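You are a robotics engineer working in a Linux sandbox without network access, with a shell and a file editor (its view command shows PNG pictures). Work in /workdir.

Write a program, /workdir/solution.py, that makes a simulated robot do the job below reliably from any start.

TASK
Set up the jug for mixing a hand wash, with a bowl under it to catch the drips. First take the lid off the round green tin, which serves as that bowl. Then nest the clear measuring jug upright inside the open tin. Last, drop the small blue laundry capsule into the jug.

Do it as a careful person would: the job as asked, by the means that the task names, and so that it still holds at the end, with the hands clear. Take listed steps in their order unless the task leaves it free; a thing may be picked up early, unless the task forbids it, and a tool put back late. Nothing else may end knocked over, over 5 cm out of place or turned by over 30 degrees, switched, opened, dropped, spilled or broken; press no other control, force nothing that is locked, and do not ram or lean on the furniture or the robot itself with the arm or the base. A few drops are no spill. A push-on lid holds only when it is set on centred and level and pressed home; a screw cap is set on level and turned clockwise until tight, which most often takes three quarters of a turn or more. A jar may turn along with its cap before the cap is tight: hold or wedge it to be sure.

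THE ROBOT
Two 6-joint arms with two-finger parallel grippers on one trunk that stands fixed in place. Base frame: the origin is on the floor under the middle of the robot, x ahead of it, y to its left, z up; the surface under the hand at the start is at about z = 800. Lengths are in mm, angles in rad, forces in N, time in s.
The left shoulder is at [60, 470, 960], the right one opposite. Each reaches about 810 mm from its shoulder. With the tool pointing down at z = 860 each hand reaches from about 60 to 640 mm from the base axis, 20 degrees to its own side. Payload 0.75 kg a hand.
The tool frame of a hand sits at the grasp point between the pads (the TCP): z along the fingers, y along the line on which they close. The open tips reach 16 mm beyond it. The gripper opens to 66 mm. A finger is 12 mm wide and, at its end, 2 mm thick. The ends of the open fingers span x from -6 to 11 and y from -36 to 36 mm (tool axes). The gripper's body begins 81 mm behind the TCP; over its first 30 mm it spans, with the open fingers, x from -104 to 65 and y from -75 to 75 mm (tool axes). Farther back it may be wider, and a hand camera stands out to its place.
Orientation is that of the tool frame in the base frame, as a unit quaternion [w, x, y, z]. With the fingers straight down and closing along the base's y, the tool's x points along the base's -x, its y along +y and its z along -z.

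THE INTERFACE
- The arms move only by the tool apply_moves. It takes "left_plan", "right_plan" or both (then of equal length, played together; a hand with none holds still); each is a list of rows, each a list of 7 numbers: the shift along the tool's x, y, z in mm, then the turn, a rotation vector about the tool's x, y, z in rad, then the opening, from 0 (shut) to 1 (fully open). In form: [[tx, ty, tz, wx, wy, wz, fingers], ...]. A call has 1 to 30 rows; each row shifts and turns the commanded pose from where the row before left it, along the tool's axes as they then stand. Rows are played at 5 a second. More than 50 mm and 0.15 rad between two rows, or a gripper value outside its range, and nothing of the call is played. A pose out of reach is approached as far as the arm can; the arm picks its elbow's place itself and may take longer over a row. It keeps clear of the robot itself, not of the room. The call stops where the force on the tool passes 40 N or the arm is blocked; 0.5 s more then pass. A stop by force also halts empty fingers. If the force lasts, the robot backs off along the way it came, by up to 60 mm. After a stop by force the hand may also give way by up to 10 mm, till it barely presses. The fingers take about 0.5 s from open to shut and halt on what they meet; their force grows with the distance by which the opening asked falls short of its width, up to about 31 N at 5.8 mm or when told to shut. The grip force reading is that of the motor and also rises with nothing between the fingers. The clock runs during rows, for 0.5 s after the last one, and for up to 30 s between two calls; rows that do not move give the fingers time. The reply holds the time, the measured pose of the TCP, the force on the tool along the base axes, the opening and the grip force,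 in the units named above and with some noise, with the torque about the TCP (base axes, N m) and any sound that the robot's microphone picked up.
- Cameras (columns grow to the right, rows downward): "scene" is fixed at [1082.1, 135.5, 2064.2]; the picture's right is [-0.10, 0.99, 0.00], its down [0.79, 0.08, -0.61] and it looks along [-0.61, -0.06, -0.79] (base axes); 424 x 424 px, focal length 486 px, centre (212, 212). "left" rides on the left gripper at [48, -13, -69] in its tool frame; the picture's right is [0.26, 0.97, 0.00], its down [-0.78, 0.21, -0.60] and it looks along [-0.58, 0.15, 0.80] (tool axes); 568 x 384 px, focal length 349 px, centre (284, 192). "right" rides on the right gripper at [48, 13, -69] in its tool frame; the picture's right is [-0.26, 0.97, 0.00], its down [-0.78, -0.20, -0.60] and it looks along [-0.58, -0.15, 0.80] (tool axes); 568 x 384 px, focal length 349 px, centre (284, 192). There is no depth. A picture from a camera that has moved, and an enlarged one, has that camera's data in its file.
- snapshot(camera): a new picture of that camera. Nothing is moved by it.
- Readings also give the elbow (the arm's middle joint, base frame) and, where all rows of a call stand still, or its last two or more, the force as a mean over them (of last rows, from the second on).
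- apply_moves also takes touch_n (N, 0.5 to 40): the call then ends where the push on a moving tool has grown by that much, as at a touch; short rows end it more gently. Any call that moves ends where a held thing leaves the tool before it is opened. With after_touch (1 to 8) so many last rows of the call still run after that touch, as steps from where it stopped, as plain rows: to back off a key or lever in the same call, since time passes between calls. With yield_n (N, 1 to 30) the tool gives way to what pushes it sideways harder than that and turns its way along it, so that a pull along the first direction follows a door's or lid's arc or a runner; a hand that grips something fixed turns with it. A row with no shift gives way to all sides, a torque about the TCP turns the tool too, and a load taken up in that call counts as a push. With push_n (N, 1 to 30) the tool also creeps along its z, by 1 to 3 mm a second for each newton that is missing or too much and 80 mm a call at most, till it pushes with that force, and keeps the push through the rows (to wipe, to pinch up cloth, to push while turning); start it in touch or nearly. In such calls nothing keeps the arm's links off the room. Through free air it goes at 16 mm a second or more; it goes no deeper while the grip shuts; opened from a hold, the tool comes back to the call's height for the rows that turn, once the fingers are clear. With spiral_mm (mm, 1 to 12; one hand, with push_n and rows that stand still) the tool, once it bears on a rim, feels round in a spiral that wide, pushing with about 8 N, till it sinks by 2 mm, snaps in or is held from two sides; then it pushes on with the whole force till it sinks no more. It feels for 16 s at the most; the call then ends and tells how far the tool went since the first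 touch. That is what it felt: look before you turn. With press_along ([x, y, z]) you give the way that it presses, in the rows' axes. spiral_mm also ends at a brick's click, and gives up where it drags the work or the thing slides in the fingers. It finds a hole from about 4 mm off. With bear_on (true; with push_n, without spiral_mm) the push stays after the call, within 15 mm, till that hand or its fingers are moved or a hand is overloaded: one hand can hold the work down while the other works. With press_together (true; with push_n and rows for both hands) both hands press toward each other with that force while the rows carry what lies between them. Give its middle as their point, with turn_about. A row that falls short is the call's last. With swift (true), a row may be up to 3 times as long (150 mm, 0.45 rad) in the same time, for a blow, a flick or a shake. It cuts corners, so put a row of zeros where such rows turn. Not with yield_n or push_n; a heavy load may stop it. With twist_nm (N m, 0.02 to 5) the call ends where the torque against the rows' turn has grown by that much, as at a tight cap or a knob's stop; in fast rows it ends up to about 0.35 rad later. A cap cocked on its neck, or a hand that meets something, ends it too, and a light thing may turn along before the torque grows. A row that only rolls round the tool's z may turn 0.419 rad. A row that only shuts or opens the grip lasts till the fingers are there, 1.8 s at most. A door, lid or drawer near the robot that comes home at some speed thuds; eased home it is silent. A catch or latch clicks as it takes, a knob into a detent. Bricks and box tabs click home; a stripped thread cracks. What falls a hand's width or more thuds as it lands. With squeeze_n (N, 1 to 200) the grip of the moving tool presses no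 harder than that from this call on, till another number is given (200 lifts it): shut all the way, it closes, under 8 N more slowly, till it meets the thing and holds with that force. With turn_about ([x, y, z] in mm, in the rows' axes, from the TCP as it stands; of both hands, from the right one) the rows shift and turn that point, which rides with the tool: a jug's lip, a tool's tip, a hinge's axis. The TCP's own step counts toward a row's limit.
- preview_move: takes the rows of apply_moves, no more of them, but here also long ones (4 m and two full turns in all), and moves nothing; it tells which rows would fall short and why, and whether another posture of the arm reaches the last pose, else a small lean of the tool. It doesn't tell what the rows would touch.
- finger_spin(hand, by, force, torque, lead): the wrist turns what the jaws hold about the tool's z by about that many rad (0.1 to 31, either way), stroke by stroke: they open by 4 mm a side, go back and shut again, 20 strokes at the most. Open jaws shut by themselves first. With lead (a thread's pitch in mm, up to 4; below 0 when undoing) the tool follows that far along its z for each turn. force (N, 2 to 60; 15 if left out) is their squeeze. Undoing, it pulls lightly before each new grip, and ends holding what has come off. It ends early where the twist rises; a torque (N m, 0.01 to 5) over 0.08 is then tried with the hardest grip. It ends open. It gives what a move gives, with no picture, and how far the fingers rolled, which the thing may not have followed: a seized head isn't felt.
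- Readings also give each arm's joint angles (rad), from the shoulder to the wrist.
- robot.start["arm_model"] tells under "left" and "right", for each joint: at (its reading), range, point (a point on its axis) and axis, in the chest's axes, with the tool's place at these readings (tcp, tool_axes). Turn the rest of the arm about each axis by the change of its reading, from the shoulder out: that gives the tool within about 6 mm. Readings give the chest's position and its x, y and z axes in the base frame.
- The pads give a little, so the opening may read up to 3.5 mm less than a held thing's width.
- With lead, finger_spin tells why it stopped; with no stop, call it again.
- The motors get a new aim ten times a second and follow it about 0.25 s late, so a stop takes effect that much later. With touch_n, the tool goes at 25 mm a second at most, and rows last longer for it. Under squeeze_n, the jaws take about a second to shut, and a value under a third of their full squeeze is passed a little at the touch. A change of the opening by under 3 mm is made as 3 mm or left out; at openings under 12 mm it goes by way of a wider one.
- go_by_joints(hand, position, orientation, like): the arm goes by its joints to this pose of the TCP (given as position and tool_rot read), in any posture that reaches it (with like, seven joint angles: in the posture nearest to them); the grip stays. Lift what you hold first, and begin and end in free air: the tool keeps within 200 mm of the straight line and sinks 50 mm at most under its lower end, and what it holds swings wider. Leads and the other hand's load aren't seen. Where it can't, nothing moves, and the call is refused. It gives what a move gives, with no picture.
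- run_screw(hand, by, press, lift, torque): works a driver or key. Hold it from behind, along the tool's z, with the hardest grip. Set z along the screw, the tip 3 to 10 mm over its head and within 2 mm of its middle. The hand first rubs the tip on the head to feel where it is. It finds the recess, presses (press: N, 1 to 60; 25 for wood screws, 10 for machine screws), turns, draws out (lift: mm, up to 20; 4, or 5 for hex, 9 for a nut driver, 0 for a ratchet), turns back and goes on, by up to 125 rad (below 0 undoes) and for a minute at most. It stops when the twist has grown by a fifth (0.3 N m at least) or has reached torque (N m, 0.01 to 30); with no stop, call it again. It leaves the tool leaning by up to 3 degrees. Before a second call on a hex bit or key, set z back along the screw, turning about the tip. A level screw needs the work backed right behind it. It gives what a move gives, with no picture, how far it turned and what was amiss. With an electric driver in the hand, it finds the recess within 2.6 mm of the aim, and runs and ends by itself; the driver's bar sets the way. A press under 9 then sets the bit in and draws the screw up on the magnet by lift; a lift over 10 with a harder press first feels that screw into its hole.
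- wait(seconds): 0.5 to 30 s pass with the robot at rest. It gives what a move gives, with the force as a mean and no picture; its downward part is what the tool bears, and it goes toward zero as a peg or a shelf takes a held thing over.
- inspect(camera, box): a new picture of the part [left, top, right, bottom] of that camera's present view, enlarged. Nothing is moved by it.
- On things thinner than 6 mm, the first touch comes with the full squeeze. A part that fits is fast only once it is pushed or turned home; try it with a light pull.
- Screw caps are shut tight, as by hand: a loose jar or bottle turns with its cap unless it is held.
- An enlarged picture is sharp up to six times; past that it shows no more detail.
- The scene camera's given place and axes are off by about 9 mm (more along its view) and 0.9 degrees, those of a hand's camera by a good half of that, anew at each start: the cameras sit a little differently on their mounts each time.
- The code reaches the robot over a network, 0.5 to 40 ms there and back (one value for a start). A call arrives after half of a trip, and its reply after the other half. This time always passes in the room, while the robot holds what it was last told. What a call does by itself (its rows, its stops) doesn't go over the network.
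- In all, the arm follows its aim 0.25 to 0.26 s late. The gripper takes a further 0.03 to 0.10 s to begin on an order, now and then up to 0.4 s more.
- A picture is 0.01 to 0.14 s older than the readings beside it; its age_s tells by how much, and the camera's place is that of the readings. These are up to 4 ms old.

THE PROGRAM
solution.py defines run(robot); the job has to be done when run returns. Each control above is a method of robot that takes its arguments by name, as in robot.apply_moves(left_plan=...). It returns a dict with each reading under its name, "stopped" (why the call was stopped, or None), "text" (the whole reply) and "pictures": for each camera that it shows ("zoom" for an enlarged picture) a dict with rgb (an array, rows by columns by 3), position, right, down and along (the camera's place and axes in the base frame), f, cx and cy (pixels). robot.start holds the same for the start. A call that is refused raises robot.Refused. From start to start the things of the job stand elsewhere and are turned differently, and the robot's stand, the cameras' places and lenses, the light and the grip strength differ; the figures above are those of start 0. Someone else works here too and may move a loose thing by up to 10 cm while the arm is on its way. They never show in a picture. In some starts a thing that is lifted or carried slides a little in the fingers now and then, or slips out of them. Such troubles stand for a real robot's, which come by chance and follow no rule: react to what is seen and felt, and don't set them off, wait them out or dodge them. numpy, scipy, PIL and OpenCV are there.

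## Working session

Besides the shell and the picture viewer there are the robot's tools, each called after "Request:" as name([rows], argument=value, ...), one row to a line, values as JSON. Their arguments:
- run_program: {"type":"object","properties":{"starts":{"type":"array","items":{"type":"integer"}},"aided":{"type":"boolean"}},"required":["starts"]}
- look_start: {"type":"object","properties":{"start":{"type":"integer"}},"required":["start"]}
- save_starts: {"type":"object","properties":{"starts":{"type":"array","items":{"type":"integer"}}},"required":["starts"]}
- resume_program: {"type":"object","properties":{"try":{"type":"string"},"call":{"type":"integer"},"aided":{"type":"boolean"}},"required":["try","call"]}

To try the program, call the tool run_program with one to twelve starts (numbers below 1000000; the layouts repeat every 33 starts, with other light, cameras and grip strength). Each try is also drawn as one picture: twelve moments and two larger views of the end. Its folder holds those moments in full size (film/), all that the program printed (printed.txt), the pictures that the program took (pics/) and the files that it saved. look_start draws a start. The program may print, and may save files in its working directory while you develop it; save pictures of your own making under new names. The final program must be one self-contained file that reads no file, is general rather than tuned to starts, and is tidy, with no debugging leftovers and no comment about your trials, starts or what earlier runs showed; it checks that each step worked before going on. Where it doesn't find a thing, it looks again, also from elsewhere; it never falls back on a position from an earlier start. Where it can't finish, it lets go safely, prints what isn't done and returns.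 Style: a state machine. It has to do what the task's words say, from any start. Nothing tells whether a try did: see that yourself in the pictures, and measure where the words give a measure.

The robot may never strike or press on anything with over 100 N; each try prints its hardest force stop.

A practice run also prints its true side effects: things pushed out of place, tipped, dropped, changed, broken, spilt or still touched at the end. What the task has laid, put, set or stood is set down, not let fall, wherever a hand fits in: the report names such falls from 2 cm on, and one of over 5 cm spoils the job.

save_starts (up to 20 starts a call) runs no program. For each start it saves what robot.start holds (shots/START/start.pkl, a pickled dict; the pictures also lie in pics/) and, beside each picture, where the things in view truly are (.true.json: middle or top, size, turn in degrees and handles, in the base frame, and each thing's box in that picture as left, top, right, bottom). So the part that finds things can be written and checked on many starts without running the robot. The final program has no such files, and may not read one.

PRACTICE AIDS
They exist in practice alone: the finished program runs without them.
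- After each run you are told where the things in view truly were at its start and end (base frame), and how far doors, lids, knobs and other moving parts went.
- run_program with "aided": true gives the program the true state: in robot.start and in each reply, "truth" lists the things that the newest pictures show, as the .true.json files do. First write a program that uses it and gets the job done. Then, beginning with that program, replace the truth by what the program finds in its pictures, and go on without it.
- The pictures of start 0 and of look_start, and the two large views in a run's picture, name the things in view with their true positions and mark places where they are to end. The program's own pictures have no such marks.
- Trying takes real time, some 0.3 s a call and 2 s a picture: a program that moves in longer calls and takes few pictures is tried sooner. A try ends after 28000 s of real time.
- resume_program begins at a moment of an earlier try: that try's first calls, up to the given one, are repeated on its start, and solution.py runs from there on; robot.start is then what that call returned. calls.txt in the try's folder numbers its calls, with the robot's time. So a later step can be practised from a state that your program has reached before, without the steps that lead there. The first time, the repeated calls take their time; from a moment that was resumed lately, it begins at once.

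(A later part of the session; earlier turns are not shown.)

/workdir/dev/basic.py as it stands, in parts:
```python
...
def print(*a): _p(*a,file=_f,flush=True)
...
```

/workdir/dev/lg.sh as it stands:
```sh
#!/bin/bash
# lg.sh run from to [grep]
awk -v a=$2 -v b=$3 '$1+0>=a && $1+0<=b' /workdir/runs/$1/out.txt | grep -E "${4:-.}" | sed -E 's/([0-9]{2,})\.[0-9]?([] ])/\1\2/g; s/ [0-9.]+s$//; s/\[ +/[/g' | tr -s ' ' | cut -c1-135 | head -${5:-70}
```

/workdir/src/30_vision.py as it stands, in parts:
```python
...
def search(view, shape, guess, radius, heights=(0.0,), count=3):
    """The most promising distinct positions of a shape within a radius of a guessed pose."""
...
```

Request:
run_program(starts=[306,339,348,361,216,229,174,232], aided=true)

```text
start 306: the program ran to its end; ended at 365 s after 213 calls; force stops 0; side effects: none; picture: runs/038_start306/film.png
truly, at the start (base frame, mm): mending tin middle [370.0, 13.0, 830.0], turned -90.0 degrees; measuring jug middle [441.0, 264.0, 872.0], turned 120.0 degrees; laundry capsule middle [492.0, -10.0, 809.0], turned 72.0 degrees; lid middle [370.0, 13.0, 863.0], turned -90.0 degrees; thread spool middle [470.0, 413.0, 821.0], turned -90.0 degrees; chevron reflector middle [554.0, -380.0, 800.0], its own corners [[527.0, -342.0, 800.0], [527.0, -418.0, 800.0], [590.0, -380.0, 800.0], [590.0, -380.0, 800.0]], 100% lying open
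truly, at the end (base frame, mm): mending tin middle [371.0, 11.0, 830.0], turned -90.0 degrees; measuring jug middle [368.0, 29.0, 876.0], turned 102.0 degrees; laundry capsule middle [380.0, 37.0, 829.0], turned 132.0 degrees; lint roller middle [310.0, -750.0, 826.0], turned -78.0 degrees
truly, parts that move: dial turns from 0 (shut) to 355 (open) degrees: 0 at the start, 0 to 0 on the way, 0 at the end
NEST_JUG: the jug is no longer where it was

start 339: the program ran to its end; ended at 306 s after 181 calls; force stops 0; side effects: none; picture: runs/038_start339/film.png
truly, at the start (base frame, mm): mending tin middle [370.0, 13.0, 830.0], turned -90.0 degrees; measuring jug middle [441.0, 264.0, 872.0], turned 120.0 degrees; laundry capsule middle [492.0, -10.0, 809.0], turned 72.0 degrees; lid middle [370.0, 13.0, 863.0], turned -90.0 degrees; thread spool middle [470.0, 413.0, 821.0], turned -90.0 degrees
truly, at the end (base frame, mm): mending tin middle [369.0, 13.0, 830.0], turned -90.0 degrees; measuring jug middle [368.0, 31.0, 876.0], turned 90.0 degrees; laundry capsule middle [370.0, 21.0, 829.0], turned 134.0 degrees; lint roller middle [310.0, -750.0, 826.0], turned -78.0 degrees; ruler middle [410.0, -750.0, 801.0], turned -94.0 degrees
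truly, parts that move: dial turns from 0 (shut) to 355 (open) degrees: 0 at the start, 0 to 0 on the way, 0 at the end

start 348: the program ran to its end; ended at 380 s after 222 calls; force stops 0; side effects: none; picture: runs/038_start348/film.png
truly, at the start (base frame, mm): mending tin middle [420.0, -146.0, 830.0], turned -90.0 degrees; measuring jug middle [449.0, 112.0, 872.0], turned -153.0 degrees; laundry capsule middle [532.0, -123.0, 809.0], turned -118.0 degrees; lid middle [420.0, -146.0, 863.0], turned -90.0 degrees; thread spool middle [520.0, 254.0, 821.0], turned -90.0 degrees
truly, at the end (base frame, mm): mending tin middle [420.0, -146.0, 830.0], turned -90.0 degrees; measuring jug middle [404.0, -145.0, 876.0], turned -174.0 degrees; laundry capsule middle [434.0, -133.0, 817.0], turned 119.0 degrees; lint roller middle [360.0, -600.0, 826.0], turned -78.0 degrees; ruler middle [460.0, -600.0, 801.0], turned -94.0 degrees; lid middle [470.0, -340.0, 817.0], turned -95.0 degrees; pencil middle [520.0, -580.0, 804.0], turned -81.0 degrees; linen spray bottle trigger middle [620.0, -729.0, 980.0], turned to -0.0 degrees (shut 0.0, open 20.0)
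truly, parts that move: dial turns from 0 (shut) to 355 (open) degrees: 0 at the start, 0 to 0 on the way, 0 at the end; linen spray bottle trigger turns from 0 (shut) to 20 (open) degrees: -0 at the start, -0 to -0 on the way, -0 at the end

start 361: the program ran to its end; ended at 254 s after 148 calls; force stops 0; side effects: none; picture: runs/038_start361/film.png
truly, at the start (base frame, mm): mending tin middle [370.0, -105.0, 830.0], turned -90.0 degrees; measuring jug middle [450.0, 94.0, 872.0], turned -16.0 degrees; laundry capsule middle [501.0, -87.0, 809.0], turned 60.0 degrees; lid middle [370.0, -105.0, 863.0], turned -90.0 degrees; thread spool middle [470.0, 295.0, 821.0], turned -90.0 degrees
truly, at the end (base frame, mm): mending tin middle [369.0, -107.0, 830.0], turned -90.0 degrees; measuring jug middle [373.0, -125.0, 876.0], turned -76.0 degrees; laundry capsule middle [379.0, -125.0, 817.0], turned -64.0 degrees; lid middle [434.0, -290.0, 817.0], turned -97.0 degrees; thread spool middle [470.0, 295.0, 821.0], turned -90.0 degrees; chevron reflector middle [554.0, -480.0, 800.0], its own corners [[527.0, -442.0, 800.0], [527.0, -518.0, 800.0], [590.0, -480.0, 800.0], [590.0, -480.0, 800.0]], 100% lying open
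DROP_CAPSULE: the capsule is no longer where it was

start 216: the program ran to its end; ended at 474 s after 264 calls; force stops 0; side effects: none; picture: runs/038_start216/film.png
truly, at the start (base frame, mm): mending tin middle [420.0, -146.0, 830.0], turned -90.0 degrees; measuring jug middle [449.0, 112.0, 872.0], turned -153.0 degrees; laundry capsule middle [532.0, -123.0, 809.0], turned -118.0 degrees; lid middle [420.0, -146.0, 863.0], turned -90.0 degrees; thread spool middle [520.0, 254.0, 821.0], turned -90.0 degrees
truly, at the end (base frame, mm): mending tin middle [420.0, -147.0, 830.0], turned -90.0 degrees; measuring jug middle [405.0, -153.0, 876.0], turned -163.0 degrees; laundry capsule middle [432.0, -138.0, 826.0], turned -20.0 degrees; lint roller middle [360.0, -600.0, 826.0], turned -78.0 degrees; ruler middle [460.0, -600.0, 801.0], turned -94.0 degrees; lid middle [479.0, -341.0, 817.0], turned -95.0 degrees; pencil middle [520.0, -580.0, 804.0], turned -81.0 degrees; linen spray bottle trigger middle [620.0, -729.0, 980.0], turned to -0.0 degrees (shut 0.0, open 20.0)
truly, parts that move: dial turns from 0 (shut) to 355 (open) degrees: 0 at the start, 0 to 0 on the way, 0 at the end; linen spray bottle trigger turns from 0 (shut) to 20 (open) degrees: -0 at the start, -0 to -0 on the way, -0 at the end
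RELAY: the left arm stopped: stopped in row 7 (left hand): the held thing left the tool; the commanded pose is now the measured one

start 229: the program ran to its end; ended at 228 s after 144 calls; force stops 0; side effects: none; picture: runs/038_start229/film.png
truly, at the start (base frame, mm): mending tin middle [370.0, -105.0, 830.0], turned -90.0 degrees; measuring jug middle [450.0, 94.0, 872.0], turned -16.0 degrees; laundry capsule middle [501.0, -87.0, 809.0], turned 60.0 degrees; lid middle [370.0, -105.0, 863.0], turned -90.0 degrees; thread spool middle [470.0, 295.0, 821.0], turned -90.0 degrees
truly, at the end (base frame, mm): mending tin middle [370.0, -106.0, 830.0], turned -90.0 degrees; measuring jug middle [377.0, -122.0, 876.0], turned -67.0 degrees; laundry capsule middle [374.0, -126.0, 817.0], turned -167.0 degrees; thread spool middle [470.0, 295.0, 821.0], turned -90.0 degrees; lid middle [444.0, -282.0, 817.0], turned -95.0 degrees; chevron reflector middle [554.0, -480.0, 800.0], its own corners [[527.0, -442.0, 800.0], [527.0, -518.0, 800.0], [590.0, -480.0, 800.0], [590.0, -480.0, 800.0]], 100% lying open

start 174: the program ran to its end; ended at 311 s after 187 calls; force stops 0; side effects: none; picture: runs/038_start174/film.png
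truly, at the start (base frame, mm): mending tin middle [370.0, 13.0, 830.0], turned -90.0 degrees; measuring jug middle [441.0, 264.0, 872.0], turned 120.0 degrees; laundry capsule middle [492.0, -10.0, 809.0], turned 72.0 degrees; lid middle [370.0, 13.0, 863.0], turned -90.0 degrees; thread spool middle [470.0, 413.0, 821.0], turned -90.0 degrees; chevron reflector middle [554.0, -380.0, 800.0], its own corners [[527.0, -342.0, 800.0], [527.0, -418.0, 800.0], [590.0, -380.0, 800.0], [590.0, -380.0, 800.0]], 100% lying open
truly, at the end (base frame, mm): mending tin middle [371.0, 12.0, 830.0], turned -90.0 degrees; measuring jug middle [372.0, 31.0, 876.0], turned 94.0 degrees; laundry capsule middle [391.0, 12.0, 829.0], turned -50.0 degrees; thread spool middle [470.0, 413.0, 821.0], turned -90.0 degrees; lint roller middle [310.0, -750.0, 826.0], turned -78.0 degrees
truly, parts that move: dial turns from 0 (shut) to 355 (open) degrees: 0 at the start, 0 to 0 on the way, 0 at the end

start 232: the program ran to its end; ended at 266 s after 159 calls; force stops 0; side effects: none; picture: runs/038_start232/film.png
truly, at the start (base frame, mm): mending tin middle [448.0, -130.0, 830.0], turned -90.0 degrees; measuring jug middle [305.0, 120.0, 872.0], turned -154.0 degrees; laundry capsule middle [458.0, -9.0, 809.0], turned 27.0 degrees; lid middle [448.0, -130.0, 863.0], turned -90.0 degrees
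truly, at the end (base frame, mm): mending tin middle [449.0, -130.0, 830.0], turned -90.0 degrees; measuring jug middle [431.0, -134.0, 876.0], turned -160.0 degrees; laundry capsule middle [430.0, -128.0, 817.0], turned -70.0 degrees; lid middle [375.0, -304.0, 817.0], turned -84.0 degrees; dial middle [520.0, -690.0, 848.0], turned to 0.0 degrees (shut 0.0, open 355.0); lint roller middle [260.0, -750.0, 826.0], turned -78.0 degrees; reflector strip middle [520.0, 510.0, 800.0], its own corners [[513.0, 581.0, 800.0], [503.0, 441.0, 800.0], [528.0, 439.0, 800.0], [538.0, 579.0, 800.0]], 100% lying open; ruler middle [360.0, -750.0, 801.0], turned -94.0 degrees; pencil middle [420.0, -730.0, 804.0], turned -81.0 degrees; chevron reflector middle [504.0, -380.0, 800.0], its own corners [[477.0, -342.0, 800.0], [477.0, -418.0, 800.0], [540.0, -380.0, 800.0], [540.0, -380.0, 800.0]], 100% lying open; kitchen timer middle [520.0, -690.0, 817.0], turned -102.0 degrees
truly, parts that move: dial turns from 0 (shut) to 355 (open) degrees: 0 at the start, 0 to 0 on the way, 0 at the end
DROP_CAPSULE: the capsule is no longer where it was
```

```bash
cd /workdir && cat > dev/caps.py <<'EOF'
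import glob,re,sys
for f in sorted(glob.glob('/workdir/runs/'+sys.argv[1]+'/out.txt')):
    cur=None
    for l in open(f):
        if 'PLAN' in l:
            m=re.search(r'PLAN (\w+) capsule (\w+) cost ([\d.]+) lean ([-\d.]+) az ([-\d]+)',l)
            cur=[f[14:-8],l.split()[0],m[1][:4],m[4],'off',abs((int(m[5])+45)%90-45)] if m else None;on=False
        elif cur and 'grip 0.0' in l: on=True;cur.append('G'+l.split()[3])
        elif cur and 'grip 60' in l: on=False;cur.append('open')
        elif cur and on and ' gap ' in l: cur.append(re.search(r'gap ([\d.]+)',l)[1])
        elif cur and 'locate caps' in l: cur.append('loc '+' '.join(l.split()[4:6]))
        elif cur and 'PRINT' in l: cur.append(l[:70].strip())
        elif cur and 'STATE SURVEY' in l: print(*cur);cur=None
EOF
python3 dev/caps.py '038*'
```

```text
038_start174 61 put_ -0.75 off 34 open open loc ok 0.94/1.00 G30.3 30.3 30.3 30.3 30.3 30.3
038_start174 161 drop -0.15 off 0 open G30.3 30.3 30.3 30.3
038_start216 143 put_ -0.15 off 34 open G45.0 open loc ok 0.90/1.00 G37.2 37.2 36.0 36.0 36.0 36.0
038_start216 239 drop -0.15 off 0 open G35.6 35.6 35.6 35.6
038_start229 108 drop -0.60 off 34 open G47.1 open loc ok 0.93/1.00 G47.1 46.8 46.8 46.8
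038_start232 108 drop -0.60 off 45 open G48.5 open loc ok 0.92/1.00 124 PRINT DROP_CAPSULE: the capsule is no longer where it was
038_start232 133 drop -0.60 off 0 open G30.5 30.5 30.5 30.5
038_start306 61 put_ -0.75 off 34 open open loc ok 0.94/1.00 G31.2 31.0 31.0 31.0 31.0 31.0
038_start306 187 drop -0.15 off 0 open G31.2 31.2 31.2 31.2
038_start339 61 put_ -0.75 off 22 open G32.2 open loc ok 0.93/1.00 G30.5 30.8 30.5 30.5 30.5 30.5
038_start339 156 drop -0.15 off 0 open G31.5 30.5 30.5 30.5
038_start348 102 put_ 0.15 off 34 open G34.8 open loc ok 0.88/1.00 G35.4 34.2 34.2 34.2 34.2 34.2
038_start348 195 drop -0.15 off 0 open G30.3 30.3 30.3 30.3
038_start361 111 drop -0.60 off 34 open 114 PRINT DROP_CAPSULE: the capsule is no longer where it was
038_start361 123 drop -0.45 off 11 open G32.3 29.7 29.7 29.7
```

```bash
cd /workdir; dev/lg.sh 038_start232 108 126 . 45; echo; dev/lg.sh 038_start361 111 123 'capsule|PRINT' 12; echo; dev/lg.sh 038_start216 60 145 'PLAN|PRINT|tipped' 12
```

```text
108 #44 locate capsule0 ok 0.93/1.00 [460 -21 793] tilt 0.1 yaw 26 err [2. -12 -6.9]
108 #45 locate capsule0 ok 0.68/1.00 [456 -14 780] tilt 0.3 yaw 24 err [-1.5 -5. -19]
108 #46 locate capsule0 ok 0.68/1.00 [454 -17 816] tilt 0.1 yaw 26 err [-3.1 -8.1 16]
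108 STATE DROP_CAPSULE t=172
108 PLAN drop capsule right cost 7.5 lean -0.60 az 135 goal [457 -152 928] q [1. 1.2 0.6 -0.5 1.2 -1.6] offs [-6.3 -0.9 1.2]
109 fly r [453 -18 876 ] miss [0.5 1.1 -0.3] q [1. 1.1 0.6 -0.5 1.3 -1.7]
110 grip 60 60 [454 -16 876]
111 #47 track capsule0 ok 0.93/1.00 [459 -22 791 ] tilt 0.1 yaw 25 err [1.4 -13 -9. ]
112 move r [452 -19 845] miss [-0.5 -0.3 -0.3] F [2.7 3.8 4.4] gap 60 str 577
113 #48 track capsule0 ok 0.91/1.00 [459 -22 791] tilt 0.1 yaw 25 err [1.4 -13 -8.6]
114 move r [452 -20 819] miss [0.4 -0.5 0.2] F [2.7 3.9 5. ] gap 60 str 575
115 #49 track capsule0 ok 0.83/1.00 [460 -23 791] tilt 0.2 yaw 24 err [2. -14 -8.8]
116 move r [453 -20 809] miss [1. 0.9 0.3] F [1.3 2.3 4.3] gap 60 str 574
117 #50 track capsule0 ok 0.87/1.00 [460 -22 791] tilt 0.2 yaw 24 err [2.1 -13 -8.5]
118 grip 0.0 48 [454 -19 808]
119 grip 60 58 [453 -20 808]
121 #51 locate capsule0 ok 0.92/1.00 [460 -21 790] tilt 0.1 yaw 24 err [2.2 -13 -9.4]
122 #52 track capsule0 ok 0.92/1.00 [460 -21 790] tilt 0.1 yaw 25 err [2.3 -13 -9.2]
123 move r [453 -18 845] miss [0.3 1.2 1.7] F [-4.6 -5.2 3.6] gap 59 str 578
124 #53 track capsule0 NO 0.00/1.00 [465 -18 790] tilt 0.1 yaw 25 err [0.9 -68 -9.2]
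124 PRINT DROP_CAPSULE: the capsule is no longer where it was
124 STATE RECOVER t=194
125 grip 71 65 [453 -17 845]

111 #47 locate capsule0 ok 0.94/1.00 [501 -86 807] tilt 0.0 yaw 59 err [0.5 0.7 7.1]
111 #48 locate capsule0 ok 0.67/1.00 [494 -82 795] tilt 0.0 yaw 58 err [-6.5 4.8 -4.4]
111 #49 locate capsule0 ok 0.67/1.00 [496 -95 790] tilt 0.0 yaw 152 err [-5. -8.5 -9.4]
111 PLAN drop capsule right cost 5.0 lean -0.60 az -124 goal [371 -104 929] q [0.5 1.1 0.8 0.7 1.2 1.4] offs [-3.7 1.9 -0.5]
114 #50 track capsule0 NO 0.11/0.50 [482 -75 800] tilt 0.0 yaw 48 err [-35 -70 0.2]
114 PRINT DROP_CAPSULE: the capsule is no longer where it was
123 #56 locate capsule0 ok 0.92/1.00 [522 -5.2 808] tilt 0.1 yaw 60 err [4.1 -0.2 8.3]
123 #57 locate capsule0 NO 0.58/1.00 [520 -8. 805] tilt 0.5 yaw 109 err [2.2 -3. 5.6]
123 #58 locate capsule0 NO 0.57/1.00 [517 -15 824] tilt 0.5 yaw 114 err [-0.6 -10 24]
123 PLAN drop capsule right cost 3.7 lean -0.45 az -169 goal [376 -105 928] q [0.7 1.2 0.7 0.4 0.9 2.5] offs [-3.9 1.9 -0.5]

67 PLAN put_aside jug left cost 1.0 lean -0.26 az -94 goal [400 30 800] q [-0.7 0.6 1.4 0.2 1. 1.9] offs [0.6 0.4 -0.5]
81 PRINT RELAY: the left arm stopped: stopped in row 7 (left hand): the held thing left the tool; the commanded pose is now the measure
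99 PLAN put_aside jug left cost 1.1 lean -0.26 az -94 goal [400 30 800] q [-0.6 0.4 1.7 0.2 0.9 2. ] offs [0.8 0.3 -0.5]
143 PLAN put_aside capsule right cost 9.1 lean -0.15 az 124 goal [590 -420 800] q [0.7 1.1 0.7 -0.1 1.2 -2.5] offs [-0.9 -2.6 -1. ]
```

```bash
cd /workdir && cat src/*.py > solution.py && cp solution.py bak/v7.py; python3 - <<'EOF'
import ast,re
s=open('solution.py').read();t=ast.parse(s)
names=[n.name for n in ast.walk(t) if isinstance(n,(ast.FunctionDef,ast.ClassDef))]
for n in t.body:
    if isinstance(n,ast.Assign): names+=[x.id for x in ast.walk(n.targets[0]) if isinstance(x,ast.Name)]
    if isinstance(n,(ast.Import,ast.ImportFrom)): names+=[a.asname or a.name for a in n.names]
print('unused:',[n for n in set(names) if len(re.findall(r'\b'+n+r'\b',s))<2])
print('long:',[i+1 for i,l in enumerate(s.split('\n')) if len(l)>120])
print([l.strip() for l in s.split('\n') if re.search(r'open\(|pickle|truth|print\(|imwrite|trial|debug|sleep|TODO',l)])
EOF
sed -n 110,230p src/30_vision.py; sed -n 135,200p src/37_things.py
```

```text
unused: ['prepare', '__getitem__', 'nest_jug', 'open_tin', 'withdraw', '__matmul__', 'drop_capsule', 'relay', 'recover']
long: []
['print(f"{state.name}: {trouble}")', 'print(f"Not done: {STEPS[step]}.")']
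# ---------------------------------------------------------------- fitting shapes

@dataclass
class Curve:
    """Points of an outline in a thing's own axes; seen from the eye it runs anticlockwise."""
    edge: Edge
    points: np.ndarray
    tangents: np.ndarray
    weight: object = 1.0        # of each point; 0 where the thing hides it


@dataclass
class Sighting:
    """A fitted pose, the clear part of the outline in view, and the part of it in view."""
    pose: Pose
    support: float
    seen: float
    covariance: np.ndarray

    @property
    def merit(self):
        return self.support * min(self.seen + 0.3, 1)


def trace(view, curve, position, axes):
    """A curve's points in the base frame, their pixels and the outward normals there."""
    points = curve.points @ axes.T + position[..., None, :]
    pixels = view.project(points)
    along = unit(view.project(points + curve.tangents @ axes.T) - pixels)
    return points, pixels, along[..., ::-1] * (-1, 1)


def edge_width(view, curve, points):
    """Half the width, in pixels, over which this curve's profile is read."""
    if curve.edge.profile != "ridge":
        return 2
    return int(np.clip(round(1.5 * view.scale(points.reshape(-1, 3).mean(0))), 2, 6))


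def scores(view, shape, positions, axes, tolerance):
    """How well a shape's outline meets the picture's edges at each of these positions."""
    if len(positions) > BATCH:
        return np.concatenate([scores(view, shape, positions[i:i + BATCH], axes, tolerance)
                               for i in range(0, len(positions), BATCH)])
    total, weights, whole = 0.0, 0.0, 0.0
    for curve in shape((view.pose.position - positions) @ axes):
        points, pixels, normals = trace(view, curve, positions, axes)
        seen = view.sees(pixels, curve.edge.clear)
        u, v = np.moveaxis(np.where(seen[..., None], pixels + 0.5, 0).astype(np.int32), -1, 0)
        bins = np.round(bearing(normals) * ORIENTATIONS / (2 * np.pi)).astype(np.int32) % ORIENTATIONS
        maps = view.edge_maps(curve.edge, edge_width(view, curve, points), tolerance)
        total = total + (maps[bins, v, u] * seen * curve.weight).sum(-1)
        weights = weights + (seen * curve.weight).sum(-1)
        whole = whole + (np.ones(seen.shape) * curve.weight).sum(-1)
    return total / 255 / (weights + 0.25 * (whole - weights))


def search(view, shape, guess, radius, heights=(0.0,), count=3):
    """The most promising distinct positions of a shape within a radius of a guessed pose."""
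    scale = view.scale(guess.position + 60 * UP)
    step = max(radius / 36, 2.5 / scale)
    ticks = np.arange(-radius, radius + step, step)
    shifts = lattice(ticks, ticks, heights)
    positions = guess.position + shifts[norm(flat(shifts)) <= radius + step]
    score = scores(view, shape, positions, guess.axes, int(np.clip(0.55 * step * scale + 0.3, 1, 6)))
    return [Pose(positions[i], guess.axes) for i in peaks(positions, score, count, 14.0)]


def peaks(positions, score, count, spacing):
    """The indices of the best scores above zero whose positions lie apart."""
    found = []
    while len(found) < count and score.max(initial=0) > 0:
        found.append(np.argmax(score))
        score = np.where(norm(flat(positions - positions[found[-1]])) < spacing, 0, score)
    return found


def nearest_edges(view, curve, pose, spread):
    """For a curve's points: offset to the best edge along the normal, its sharpness, and Jacobian."""
    points, pixels, normals = trace(view, curve, pose.position, pose.axes)
    width = edge_width(view, curve, points)
    reach = np.ceil(2.5 * spread)
    offsets = np.arange(-reach - width, reach + width + 0.25, 0.5)
    across = pixels[:, None] + offsets[:, None] * normals[:, None]
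    along = (normals[:, ::-1] * (1, -1))[:, None]
    profile = np.mean([view.sample(curve.edge.channel, across + k * along)
                       for k in (-3, -1.5, 0, 1.5, 3)], 0)
    k = 2 * width
    strength = edge_strength(curve.edge, profile[:, :-2 * k], profile[:, k:-k], profile[:, 2 * k:])
    offsets = offsets[k + 1:-k - 1]
    before, here, after = strength[:, :-2], strength[:, 1:-1], strength[:, 2:]
    merit = (here >= before) * (here >= after) * sharpness(here) * here ** 0.3
    best = np.argmax(merit * np.exp(-0.5 * (offsets / (1.3 * spread)) ** 2), 1)
    found = sharpness(here[np.arange(len(best)), best]) * (merit.max(1) > 0)
    gradient = np.stack([((view.project(points + 0.1 * e) - pixels) * normals).sum(-1) / 0.1
                         for e in np.eye(3)], -1)
    jacobian = np.hstack([gradient, np.cross(points - pose.position, gradient)])
    weight = curve.weight * np.ones(len(points))
    return offsets[best], found, jacobian, weight * view.sees(pixels, curve.edge.clear), weight


def fit(view, shape, pose, sigma, prior=None, spreads=(10, 8, 6, 6, 4, 4, 2.5, 2.5, 1.5, 1.5)):
    """Pull a shape onto the picture's edges; sigma is the leeway about the prior (shift, turn)."""
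    prior = prior or pose
    stiffness = np.diag(1 / np.square(sigma))
    for spread in spreads:
        curves = shape(pose.inverse().apply(view.pose.position))
        offset, found, jacobian, seen, weight = map(
            np.concatenate, zip(*(nearest_edges(view, c, pose, spread) for c in curves)))
        noise = np.hypot(0.8, 0.25 * norm(jacobian[:, :3]))
        pull = np.r_[prior.position - pose.position, turn_vector(prior.axes @ pose.axes.T)]
        step = np.zeros(6)
        for _ in range(4):
            misfit = (offset - jacobian @ step) / np.maximum(0.5 * spread, noise)
            trust = seen * found / (1 + misfit ** 2) / noise ** 2
            normal = (jacobian.T * trust) @ jacobian + stiffness
            step = np.linalg.solve(normal, (jacobian.T * trust) @ offset + stiffness @ pull)
        pose = Pose(pose.position + step[:3], turn(step[3:]) @ pose.axes)
    close = np.exp(-((offset - jacobian @ step) / (2 * noise)) ** 4)
    return Sighting(pose, float((seen * found * close).sum() / max(seen.sum(), 1.0)),
                    float(seen.sum() / weight.sum()), np.linalg.inv(normal))
            positions = on_table(place - axes[:, 2] * kind.height / 2, -lowest) + shifts
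            score = scores(view, kind.round_shape or kind.shape, positions, axes, 5)
            poses.append(Pose(positions[np.argmax(score)], axes))
            merits.append(score.max())
    return [poses[i] for i in np.argsort(merits)[-12:]]


def locate_tipped(views, kind, place, radius):
    """A sighting of a thing that does not stand level, on which several views agree."""
    sightings = []
    for view in views:
        for guess in tipped_guesses(view, kind, place, radius):
            pose = fit_any_yaw(view, kind, guess).pose
            fits = [fit(other, kind.shape, pose, [2.0] * 3 + [0.015] * 3) for other in views]
            sightings.append(replace(best_of(fits, -1, -1), support=min(f.support for f in fits),
                                     seen=min(f.seen for f in fits)))
    return best_of(sightings, 0.52, 0.65)


def locate_nested(view, jug, tin):
    """A clear sighting of the jug standing upright in a tin that has this pose."""
    ticks = np.arange(-22.0, 23.0, 2.0)
    shifts = lattice(ticks, ticks, (0.0, 3.0, 6.0))
    poses = [tin @ Pose(TIN_FLOOR * UP, about(2, jug.pose.yaw + yaw)) for yaw in np.linspace(-0.6, 0.6, 11)]
    guess = best_guess(view, jug_top_shape, poses, shifts[norm(shifts) < 23], 1)
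    return best_of([fit(view, jug_top_shape, guess, [10.0, 10.0, 2.0, 0.02, 0.02, 0.3])], 0.48, 0.3)


def track(view, thing, radius):
    """A clear sighting of a thing within a radius of where it is expected."""
    kind = thing.kind
    heights = np.linspace(-0.5, 0.5, 5) * min(radius, 30)
    guesses = [thing.pose] + search(view, kind.shape, thing.pose, radius, heights, count=2)
    sightings = [fit(view, kind.shape, pose, leeway(kind, 0.04), thing.pose) for pose in guesses]
    return best_of([s for s in sightings if norm(s.pose.position - thing.position) < radius], 0.43, 0.12)


def track_level(view, kind, place, radius):
    """A clear sighting of a round thing of which too little shows to tell its height and tilt."""
    level = Pose(on_table(place, kind.foot))
    guesses = [level] + search(view, kind.shape, level, radius, (-4, 2, 8), count=2)
    sightings = [fit(view, kind.shape, pose, [30.0, 30.0, 2.0, 0.01, 0.01, 1e-4], level) for pose in guesses]
    return best_of([s for s in sightings if norm(s.pose.position - level.position) < radius], 0.5, 0.15)


def track_held(view, kind, tool, grasp):
    """A clear sighting of a held thing, which may have slid and swivelled between the pads."""
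    view, shape, unmoved = copy(view), partial(reframed, kind.held_shape, grasp), Pose(np.zeros(3))
    view.pose = tool.inverse() @ view.pose
    slides = lattice(np.arange(-6, 7, 2), np.arange(-6, 7, 3), np.arange(-4, 39, 3))
    swivels = [Pose(np.zeros(3), about(1, angle)) for angle in np.linspace(-0.5, 0.5, 17)]
    sightings = []
    for guess in (unmoved, best_guess(view, shape, swivels, slides, 4)):
        slip = fit(view, shape, guess, [1.0, 0.5, 4.0, 0.025, 0.04, 0.05], unmoved)
        if (abs(slip.pose.position - 17 * UP) < (10, 5, 27)).all():
            sightings.append(replace(slip, pose=tool @ slip.pose @ grasp.inverse()))
    return best_of(sightings, 0.58, 0.15)


def blue_in(view, jug):
    """Whether something of the capsule's colour and size lies on the jug's floor, in any pose."""
    offsets = lattice(np.arange(-70, 71, 2), np.arange(-70, 71, 2), 15)
    pixels = view.project(jug.pose.apply(offsets))
    blue = view.sees(pixels) & (view.sample("blue", pixels) > BLUE_INSIDE.contrast)
    inside = (blue & (norm(flat(offsets)) < JUG_FOOT)).sum()
    return 4 * inside > 450 and inside > 0.7 * blue.sum()
```

Request:
run_program(starts=[384,385,386,387,388,389,390,391,392,393,394,395])

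```text
start 384: the program ran to its end; ended at 264 s after 148 calls; force stops 0; side effects: none; picture: runs/039_start384/film.png
truly, at the start (base frame, mm): mending tin middle [370.0, -28.0, 830.0], turned -90.0 degrees; measuring jug middle [363.0, 248.0, 872.0], turned 4.0 degrees; laundry capsule middle [488.0, 139.0, 809.0], turned -76.0 degrees; lid middle [370.0, -28.0, 863.0], turned -90.0 degrees; thread spool middle [470.0, 372.0, 821.0], turned -90.0 degrees; reflector strip middle [570.0, 460.0, 800.0], its own corners [[563.0, 531.0, 800.0], [553.0, 391.0, 800.0], [577.0, 389.0, 800.0], [587.0, 529.0, 800.0]], 100% lying open
truly, at the end (base frame, mm): mending tin middle [370.0, -27.0, 830.0], turned -90.0 degrees; measuring jug middle [386.0, -36.0, 876.0], turned -16.0 degrees; laundry capsule middle [375.0, -40.0, 817.0], turned -85.0 degrees; lid middle [374.0, -228.0, 817.0], turned -109.0 degrees; chevron reflector middle [554.0, -430.0, 800.0], its own corners [[527.0, -392.0, 800.0], [527.0, -468.0, 800.0], [590.0, -430.0, 800.0], [590.0, -430.0, 800.0]], 100% lying open
DROP_CAPSULE: the capsule is no longer where it was

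start 385: the program ran to its end; ended at 230 s after 134 calls; force stops 0; side effects: none; picture: runs/039_start385/film.png
truly, at the start (base frame, mm): mending tin middle [370.0, -47.0, 830.0], turned -90.0 degrees; measuring jug middle [331.0, 348.0, 872.0], turned 117.0 degrees; laundry capsule middle [523.0, 217.0, 809.0], turned -131.0 degrees; thread spool middle [470.0, 353.0, 821.0], turned -90.0 degrees; reflector strip middle [570.0, 510.0, 800.0], its own corners [[563.0, 581.0, 800.0], [553.0, 441.0, 800.0], [577.0, 439.0, 800.0], [587.0, 579.0, 800.0]], 100% lying open; chevron reflector middle [554.0, -380.0, 800.0], its own corners [[527.0, -342.0, 800.0], [527.0, -418.0, 800.0], [590.0, -380.0, 800.0], [590.0, -380.0, 800.0]], 100% lying open
truly, at the end (base frame, mm): mending tin middle [371.0, -47.0, 830.0], turned -91.0 degrees; measuring jug middle [364.0, -35.0, 876.0], turned 99.0 degrees; laundry capsule middle [347.0, -50.0, 817.0], turned -153.0 degrees; thread spool middle [470.0, 353.0, 821.0], turned -90.0 degrees; lint roller middle [310.0, -750.0, 826.0], turned -78.0 degrees
truly, parts that move: dial turns from 0 (shut) to 355 (open) degrees: 0 at the start, 0 to 0 on the way, 0 at the end

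start 386: the program ran to its end; ended at 222 s after 130 calls; force stops 0; side effects: none; picture: runs/039_start386/film.png
truly, at the start (base frame, mm): mending tin middle [370.0, -39.0, 830.0], turned -90.0 degrees; measuring jug middle [320.0, 259.0, 872.0], turned -144.0 degrees; laundry capsule middle [469.0, 183.0, 809.0], turned 74.0 degrees; thread spool middle [470.0, 361.0, 821.0], turned -90.0 degrees
truly, at the end (base frame, mm): mending tin middle [370.0, -39.0, 830.0], turned -90.0 degrees; measuring jug middle [367.0, -58.0, 876.0], turned -104.0 degrees; laundry capsule middle [373.0, -47.0, 817.0], turned 77.0 degrees; thread spool middle [470.0, 361.0, 821.0], turned -90.0 degrees; lint roller middle [310.0, -750.0, 826.0], turned -78.0 degrees; ruler middle [410.0, -750.0, 801.0], turned -94.0 degrees
truly, parts that move: dial turns from 0 (shut) to 355 (open) degrees: 0 at the start, 0 to 0 on the way, 0 at the end

start 387: the program ran to its end; ended at 247 s after 152 calls; force stops 0; side effects: none; picture: runs/039_start387/film.png
truly, at the start (base frame, mm): mending tin middle [420.0, -248.0, 830.0], turned -90.0 degrees; measuring jug middle [376.0, 47.0, 872.0], turned 128.0 degrees; laundry capsule middle [569.0, -213.0, 809.0], turned -73.0 degrees; lid middle [420.0, -248.0, 863.0], turned -90.0 degrees; reflector strip middle [620.0, 460.0, 800.0], its own corners [[613.0, 531.0, 800.0], [603.0, 391.0, 800.0], [628.0, 389.0, 800.0], [638.0, 529.0, 800.0]], 100% lying open; pressing cloth middle [513.0, 699.0, 801.0], its own corners [[346.0, 816.0, 801.0], [350.0, 592.0, 801.0], [670.0, 591.0, 801.0], [666.0, 815.0, 801.0]], 100% lying open
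truly, at the end (base frame, mm): mending tin middle [420.0, -248.0, 830.0], turned -90.0 degrees; measuring jug middle [409.0, -237.0, 876.0], turned 132.0 degrees; laundry capsule middle [435.0, -228.0, 829.0], turned 154.0 degrees; lid middle [460.0, -441.0, 817.0], turned -82.0 degrees
NEST_JUG: the jug is no longer where it was

start 388: the program ran to its end; ended at 308 s after 170 calls; force stops 0; side effects: none; picture: runs/039_start388/film.png
truly, at the start (base frame, mm): mending tin middle [470.0, -97.0, 830.0], turned -90.0 degrees; measuring jug middle [442.0, 139.0, 872.0], turned 100.0 degrees; laundry capsule middle [571.0, 135.0, 809.0], turned 178.0 degrees; lid middle [470.0, -97.0, 863.0], turned -90.0 degrees; thread spool middle [570.0, 303.0, 821.0], turned -90.0 degrees
truly, at the end (base frame, mm): mending tin middle [472.0, -96.0, 830.0], turned -90.0 degrees; measuring jug middle [457.0, -74.0, 876.0], turned 111.0 degrees; laundry capsule middle [468.0, -99.0, 817.0], turned 96.0 degrees; lid middle [475.0, -289.0, 817.0], turned -91.0 degrees

start 389: the program ran to its end; ended at 352 s after 201 calls; force stops 0; side effects: none; picture: runs/039_start389/film.png
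truly, at the start (base frame, mm): mending tin middle [420.0, -43.0, 830.0], turned -90.0 degrees; measuring jug middle [354.0, 192.0, 872.0], turned 84.0 degrees; laundry capsule middle [592.0, -40.0, 809.0], turned 174.0 degrees; lid middle [420.0, -43.0, 863.0], turned -90.0 degrees
truly, at the end (base frame, mm): mending tin middle [420.0, -45.0, 830.0], turned -90.0 degrees; measuring jug middle [420.0, -27.0, 876.0], turned 83.0 degrees; laundry capsule middle [403.0, -56.0, 817.0], turned 39.0 degrees; lint roller middle [360.0, -500.0, 826.0], turned -78.0 degrees; ruler middle [460.0, -500.0, 801.0], turned -94.0 degrees; linen spray bottle trigger middle [620.0, -629.0, 980.0], turned to -0.0 degrees (shut 0.0, open 20.0); pencil middle [520.0, -480.0, 804.0], turned -81.0 degrees; linen spray bottle middle [610.0, -600.0, 912.0], turned 110.0 degrees; thread spool middle [520.0, 357.0, 821.0], turned -90.0 degrees
truly, parts that move: dial turns from 0 (shut) to 355 (open) degrees: 0 at the start, 0 to 0 on the way, 0 at the end; linen spray bottle trigger turns from 0 (shut) to 20 (open) degrees: -0 at the start, -0 to -0 on the way, -0 at the end
NEST_JUG: the jug is no longer where it was

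start 390: the program ran to its end; ended at 242 s after 141 calls; force stops 0; side effects: none; picture: runs/039_start390/film.png
truly, at the start (base frame, mm): mending tin middle [401.0, -130.0, 830.0], turned -90.0 degrees; measuring jug middle [371.0, 130.0, 872.0], turned 59.0 degrees; laundry capsule middle [517.0, 102.0, 809.0], turned 71.0 degrees; lid middle [401.0, -130.0, 863.0], turned -90.0 degrees; thread spool middle [501.0, 270.0, 821.0], turned -90.0 degrees
truly, at the end (base frame, mm): mending tin middle [401.0, -131.0, 830.0], turned -90.0 degrees; measuring jug middle [415.0, -119.0, 876.0], turned 43.0 degrees; laundry capsule middle [406.0, -117.0, 817.0], turned 51.0 degrees; lid middle [402.0, -325.0, 817.0], turned -94.0 degrees; lint roller middle [310.0, -750.0, 826.0], turned -78.0 degrees; ruler middle [410.0, -750.0, 801.0], turned -94.0 degrees

start 391: the program ran to its end; ended at 237 s after 135 calls; force stops 0; side effects: none; picture: runs/039_start391/film.png
truly, at the start (base frame, mm): mending tin middle [370.0, -84.0, 830.0], turned -90.0 degrees; measuring jug middle [364.0, 247.0, 872.0], turned 78.0 degrees; laundry capsule middle [495.0, 103.0, 809.0], turned 77.0 degrees; lid middle [370.0, -84.0, 863.0], turned -90.0 degrees; thread spool middle [470.0, 316.0, 821.0], turned -90.0 degrees
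truly, at the end (base frame, mm): mending tin middle [371.0, -84.0, 830.0], turned -90.0 degrees; measuring jug middle [364.0, -70.0, 876.0], turned 103.0 degrees; laundry capsule middle [382.0, -75.0, 817.0], turned 112.0 degrees; thread spool middle [470.0, 316.0, 821.0], turned -90.0 degrees; lid middle [443.0, -266.0, 817.0], turned -97.0 degrees

start 392: the program ran to its end; ended at 198 s after 125 calls; force stops 0; side effects: none; picture: runs/039_start392/film.png
truly, at the start (base frame, mm): mending tin middle [370.0, -210.0, 830.0], turned -90.0 degrees; measuring jug middle [309.0, 68.0, 872.0], turned -177.0 degrees; laundry capsule middle [516.0, -226.0, 809.0], turned 14.0 degrees; lid middle [370.0, -210.0, 863.0], turned -90.0 degrees; chevron reflector middle [554.0, -330.0, 800.0], its own corners [[527.0, -292.0, 800.0], [527.0, -368.0, 800.0], [590.0, -330.0, 800.0], [590.0, -330.0, 800.0]], 100% lying open
truly, at the end (base frame, mm): mending tin middle [370.0, -210.0, 830.0], turned -90.0 degrees; measuring jug middle [354.0, -204.0, 876.0], turned 167.0 degrees; laundry capsule middle [358.0, -197.0, 817.0], turned 104.0 degrees; lid middle [371.0, -410.0, 817.0], turned -85.0 degrees; lint roller middle [310.0, -700.0, 826.0], turned -78.0 degrees; ruler middle [410.0, -700.0, 801.0], turned -94.0 degrees; pencil middle [470.0, -680.0, 804.0], turned -81.0 degrees; dial middle [570.0, -640.0, 848.0], turned to 0.0 degrees (shut 0.0, open 355.0)
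truly, parts that move: dial turns from 0 (shut) to 355 (open) degrees: 0 at the start, 0 to 0 on the way, 0 at the end

start 393: the program ran to its end; ended at 301 s after 171 calls; force stops 0; side effects: none; picture: runs/039_start393/film.png
truly, at the start (base frame, mm): mending tin middle [440.0, -80.0, 830.0], turned -90.0 degrees; measuring jug middle [461.0, 163.0, 872.0], turned 175.0 degrees; laundry capsule middle [508.0, 52.0, 809.0], turned 175.0 degrees; lid middle [440.0, -80.0, 863.0], turned -90.0 degrees; thread spool middle [540.0, 320.0, 821.0], turned -90.0 degrees
truly, at the end (base frame, mm): mending tin middle [439.0, -80.0, 830.0], turned -90.0 degrees; measuring jug middle [423.0, -74.0, 876.0], turned 166.0 degrees; laundry capsule middle [447.0, -97.0, 826.0], turned -122.0 degrees; lint roller middle [310.0, -700.0, 826.0], turned -78.0 degrees; ruler middle [410.0, -700.0, 801.0], turned -94.0 degrees; pencil middle [470.0, -680.0, 804.0], turned -81.0 degrees; lid middle [451.0, -290.0, 817.0], turned -91.0 degrees; dial middle [570.0, -640.0, 848.0], turned to 0.0 degrees (shut 0.0, open 355.0)
truly, parts that move: dial turns from 0 (shut) to 355 (open) degrees: 0 at the start, 0 to 0 on the way, 0 at the end

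start 394: the program ran to its end; ended at 343 s after 204 calls; force stops 0; side effects: none; picture: runs/039_start394/film.png
truly, at the start (base frame, mm): mending tin middle [370.0, -105.0, 830.0], turned -90.0 degrees; measuring jug middle [450.0, 94.0, 872.0], turned -16.0 degrees; laundry capsule middle [501.0, -87.0, 809.0], turned 60.0 degrees; lid middle [370.0, -105.0, 863.0], turned -90.0 degrees; thread spool middle [470.0, 295.0, 821.0], turned -90.0 degrees
truly, at the end (base frame, mm): mending tin middle [370.0, -106.0, 830.0], turned -90.0 degrees; measuring jug middle [382.0, -115.0, 876.0], turned -38.0 degrees; laundry capsule middle [377.0, -91.0, 817.0], turned 118.0 degrees; lid middle [440.0, -282.0, 817.0], turned -96.0 degrees; chevron reflector middle [554.0, -480.0, 800.0], its own corners [[527.0, -442.0, 800.0], [527.0, -518.0, 800.0], [590.0, -480.0, 800.0], [590.0, -480.0, 800.0]], 100% lying open
truly, parts that move: dial turns from 0 (shut) to 355 (open) degrees: 0 at the start, 0 to 0 on the way, 0 at the end
NEST_JUG: the jug is no longer where it was

start 395: the program ran to its end; ended at 200 s after 123 calls; force stops 0; side effects: none; picture: runs/039_start395/film.png
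truly, at the start (base frame, mm): mending tin middle [320.0, -303.0, 830.0], turned -90.0 degrees; measuring jug middle [283.0, -59.0, 872.0], turned -96.0 degrees; laundry capsule middle [485.0, -107.0, 809.0], turned 30.0 degrees; lid middle [320.0, -303.0, 863.0], turned -90.0 degrees; chevron reflector middle [504.0, -430.0, 800.0], its own corners [[477.0, -392.0, 800.0], [477.0, -468.0, 800.0], [540.0, -430.0, 800.0], [540.0, -430.0, 800.0]], 100% lying open; reflector strip middle [520.0, 460.0, 800.0], its own corners [[513.0, 531.0, 800.0], [503.0, 391.0, 800.0], [528.0, 389.0, 800.0], [538.0, 529.0, 800.0]], 100% lying open; pressing cloth middle [413.0, 699.0, 801.0], its own corners [[246.0, 816.0, 801.0], [250.0, 592.0, 801.0], [570.0, 591.0, 801.0], [566.0, 815.0, 801.0]], 100% lying open
truly, at the end (base frame, mm): mending tin middle [320.0, -303.0, 830.0], turned -90.0 degrees; measuring jug middle [318.0, -319.0, 876.0], turned -96.0 degrees; laundry capsule middle [306.0, -312.0, 817.0], turned 177.0 degrees; lid middle [343.0, -500.0, 817.0], turned -94.0 degrees; chevron reflector middle [504.0, -430.0, 800.0], its own corners [[477.0, -392.0, 800.0], [477.0, -468.0, 800.0], [540.0, -430.0, 800.0], [540.0, -430.0, 800.0]], 100% lying open; pressing cloth middle [413.0, 699.0, 801.0], its own corners [[246.0, 816.0, 801.0], [250.0, 592.0, 801.0], [570.0, 591.0, 801.0], [566.0, 815.0, 801.0]], 100% lying open; reflector strip middle [520.0, 460.0, 800.0], its own corners [[513.0, 531.0, 800.0], [503.0, 391.0, 800.0], [528.0, 389.0, 800.0], [538.0, 529.0, 800.0]], 100% lying open
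truly, parts that move: dial turns from 0 (shut) to 355 (open) degrees: 0 at the start, 0 to 0 on the way, 0 at the end
```

```bash
cd /workdir && cmp solution.py bak/v7.py && echo v7
```

```text
v7
```

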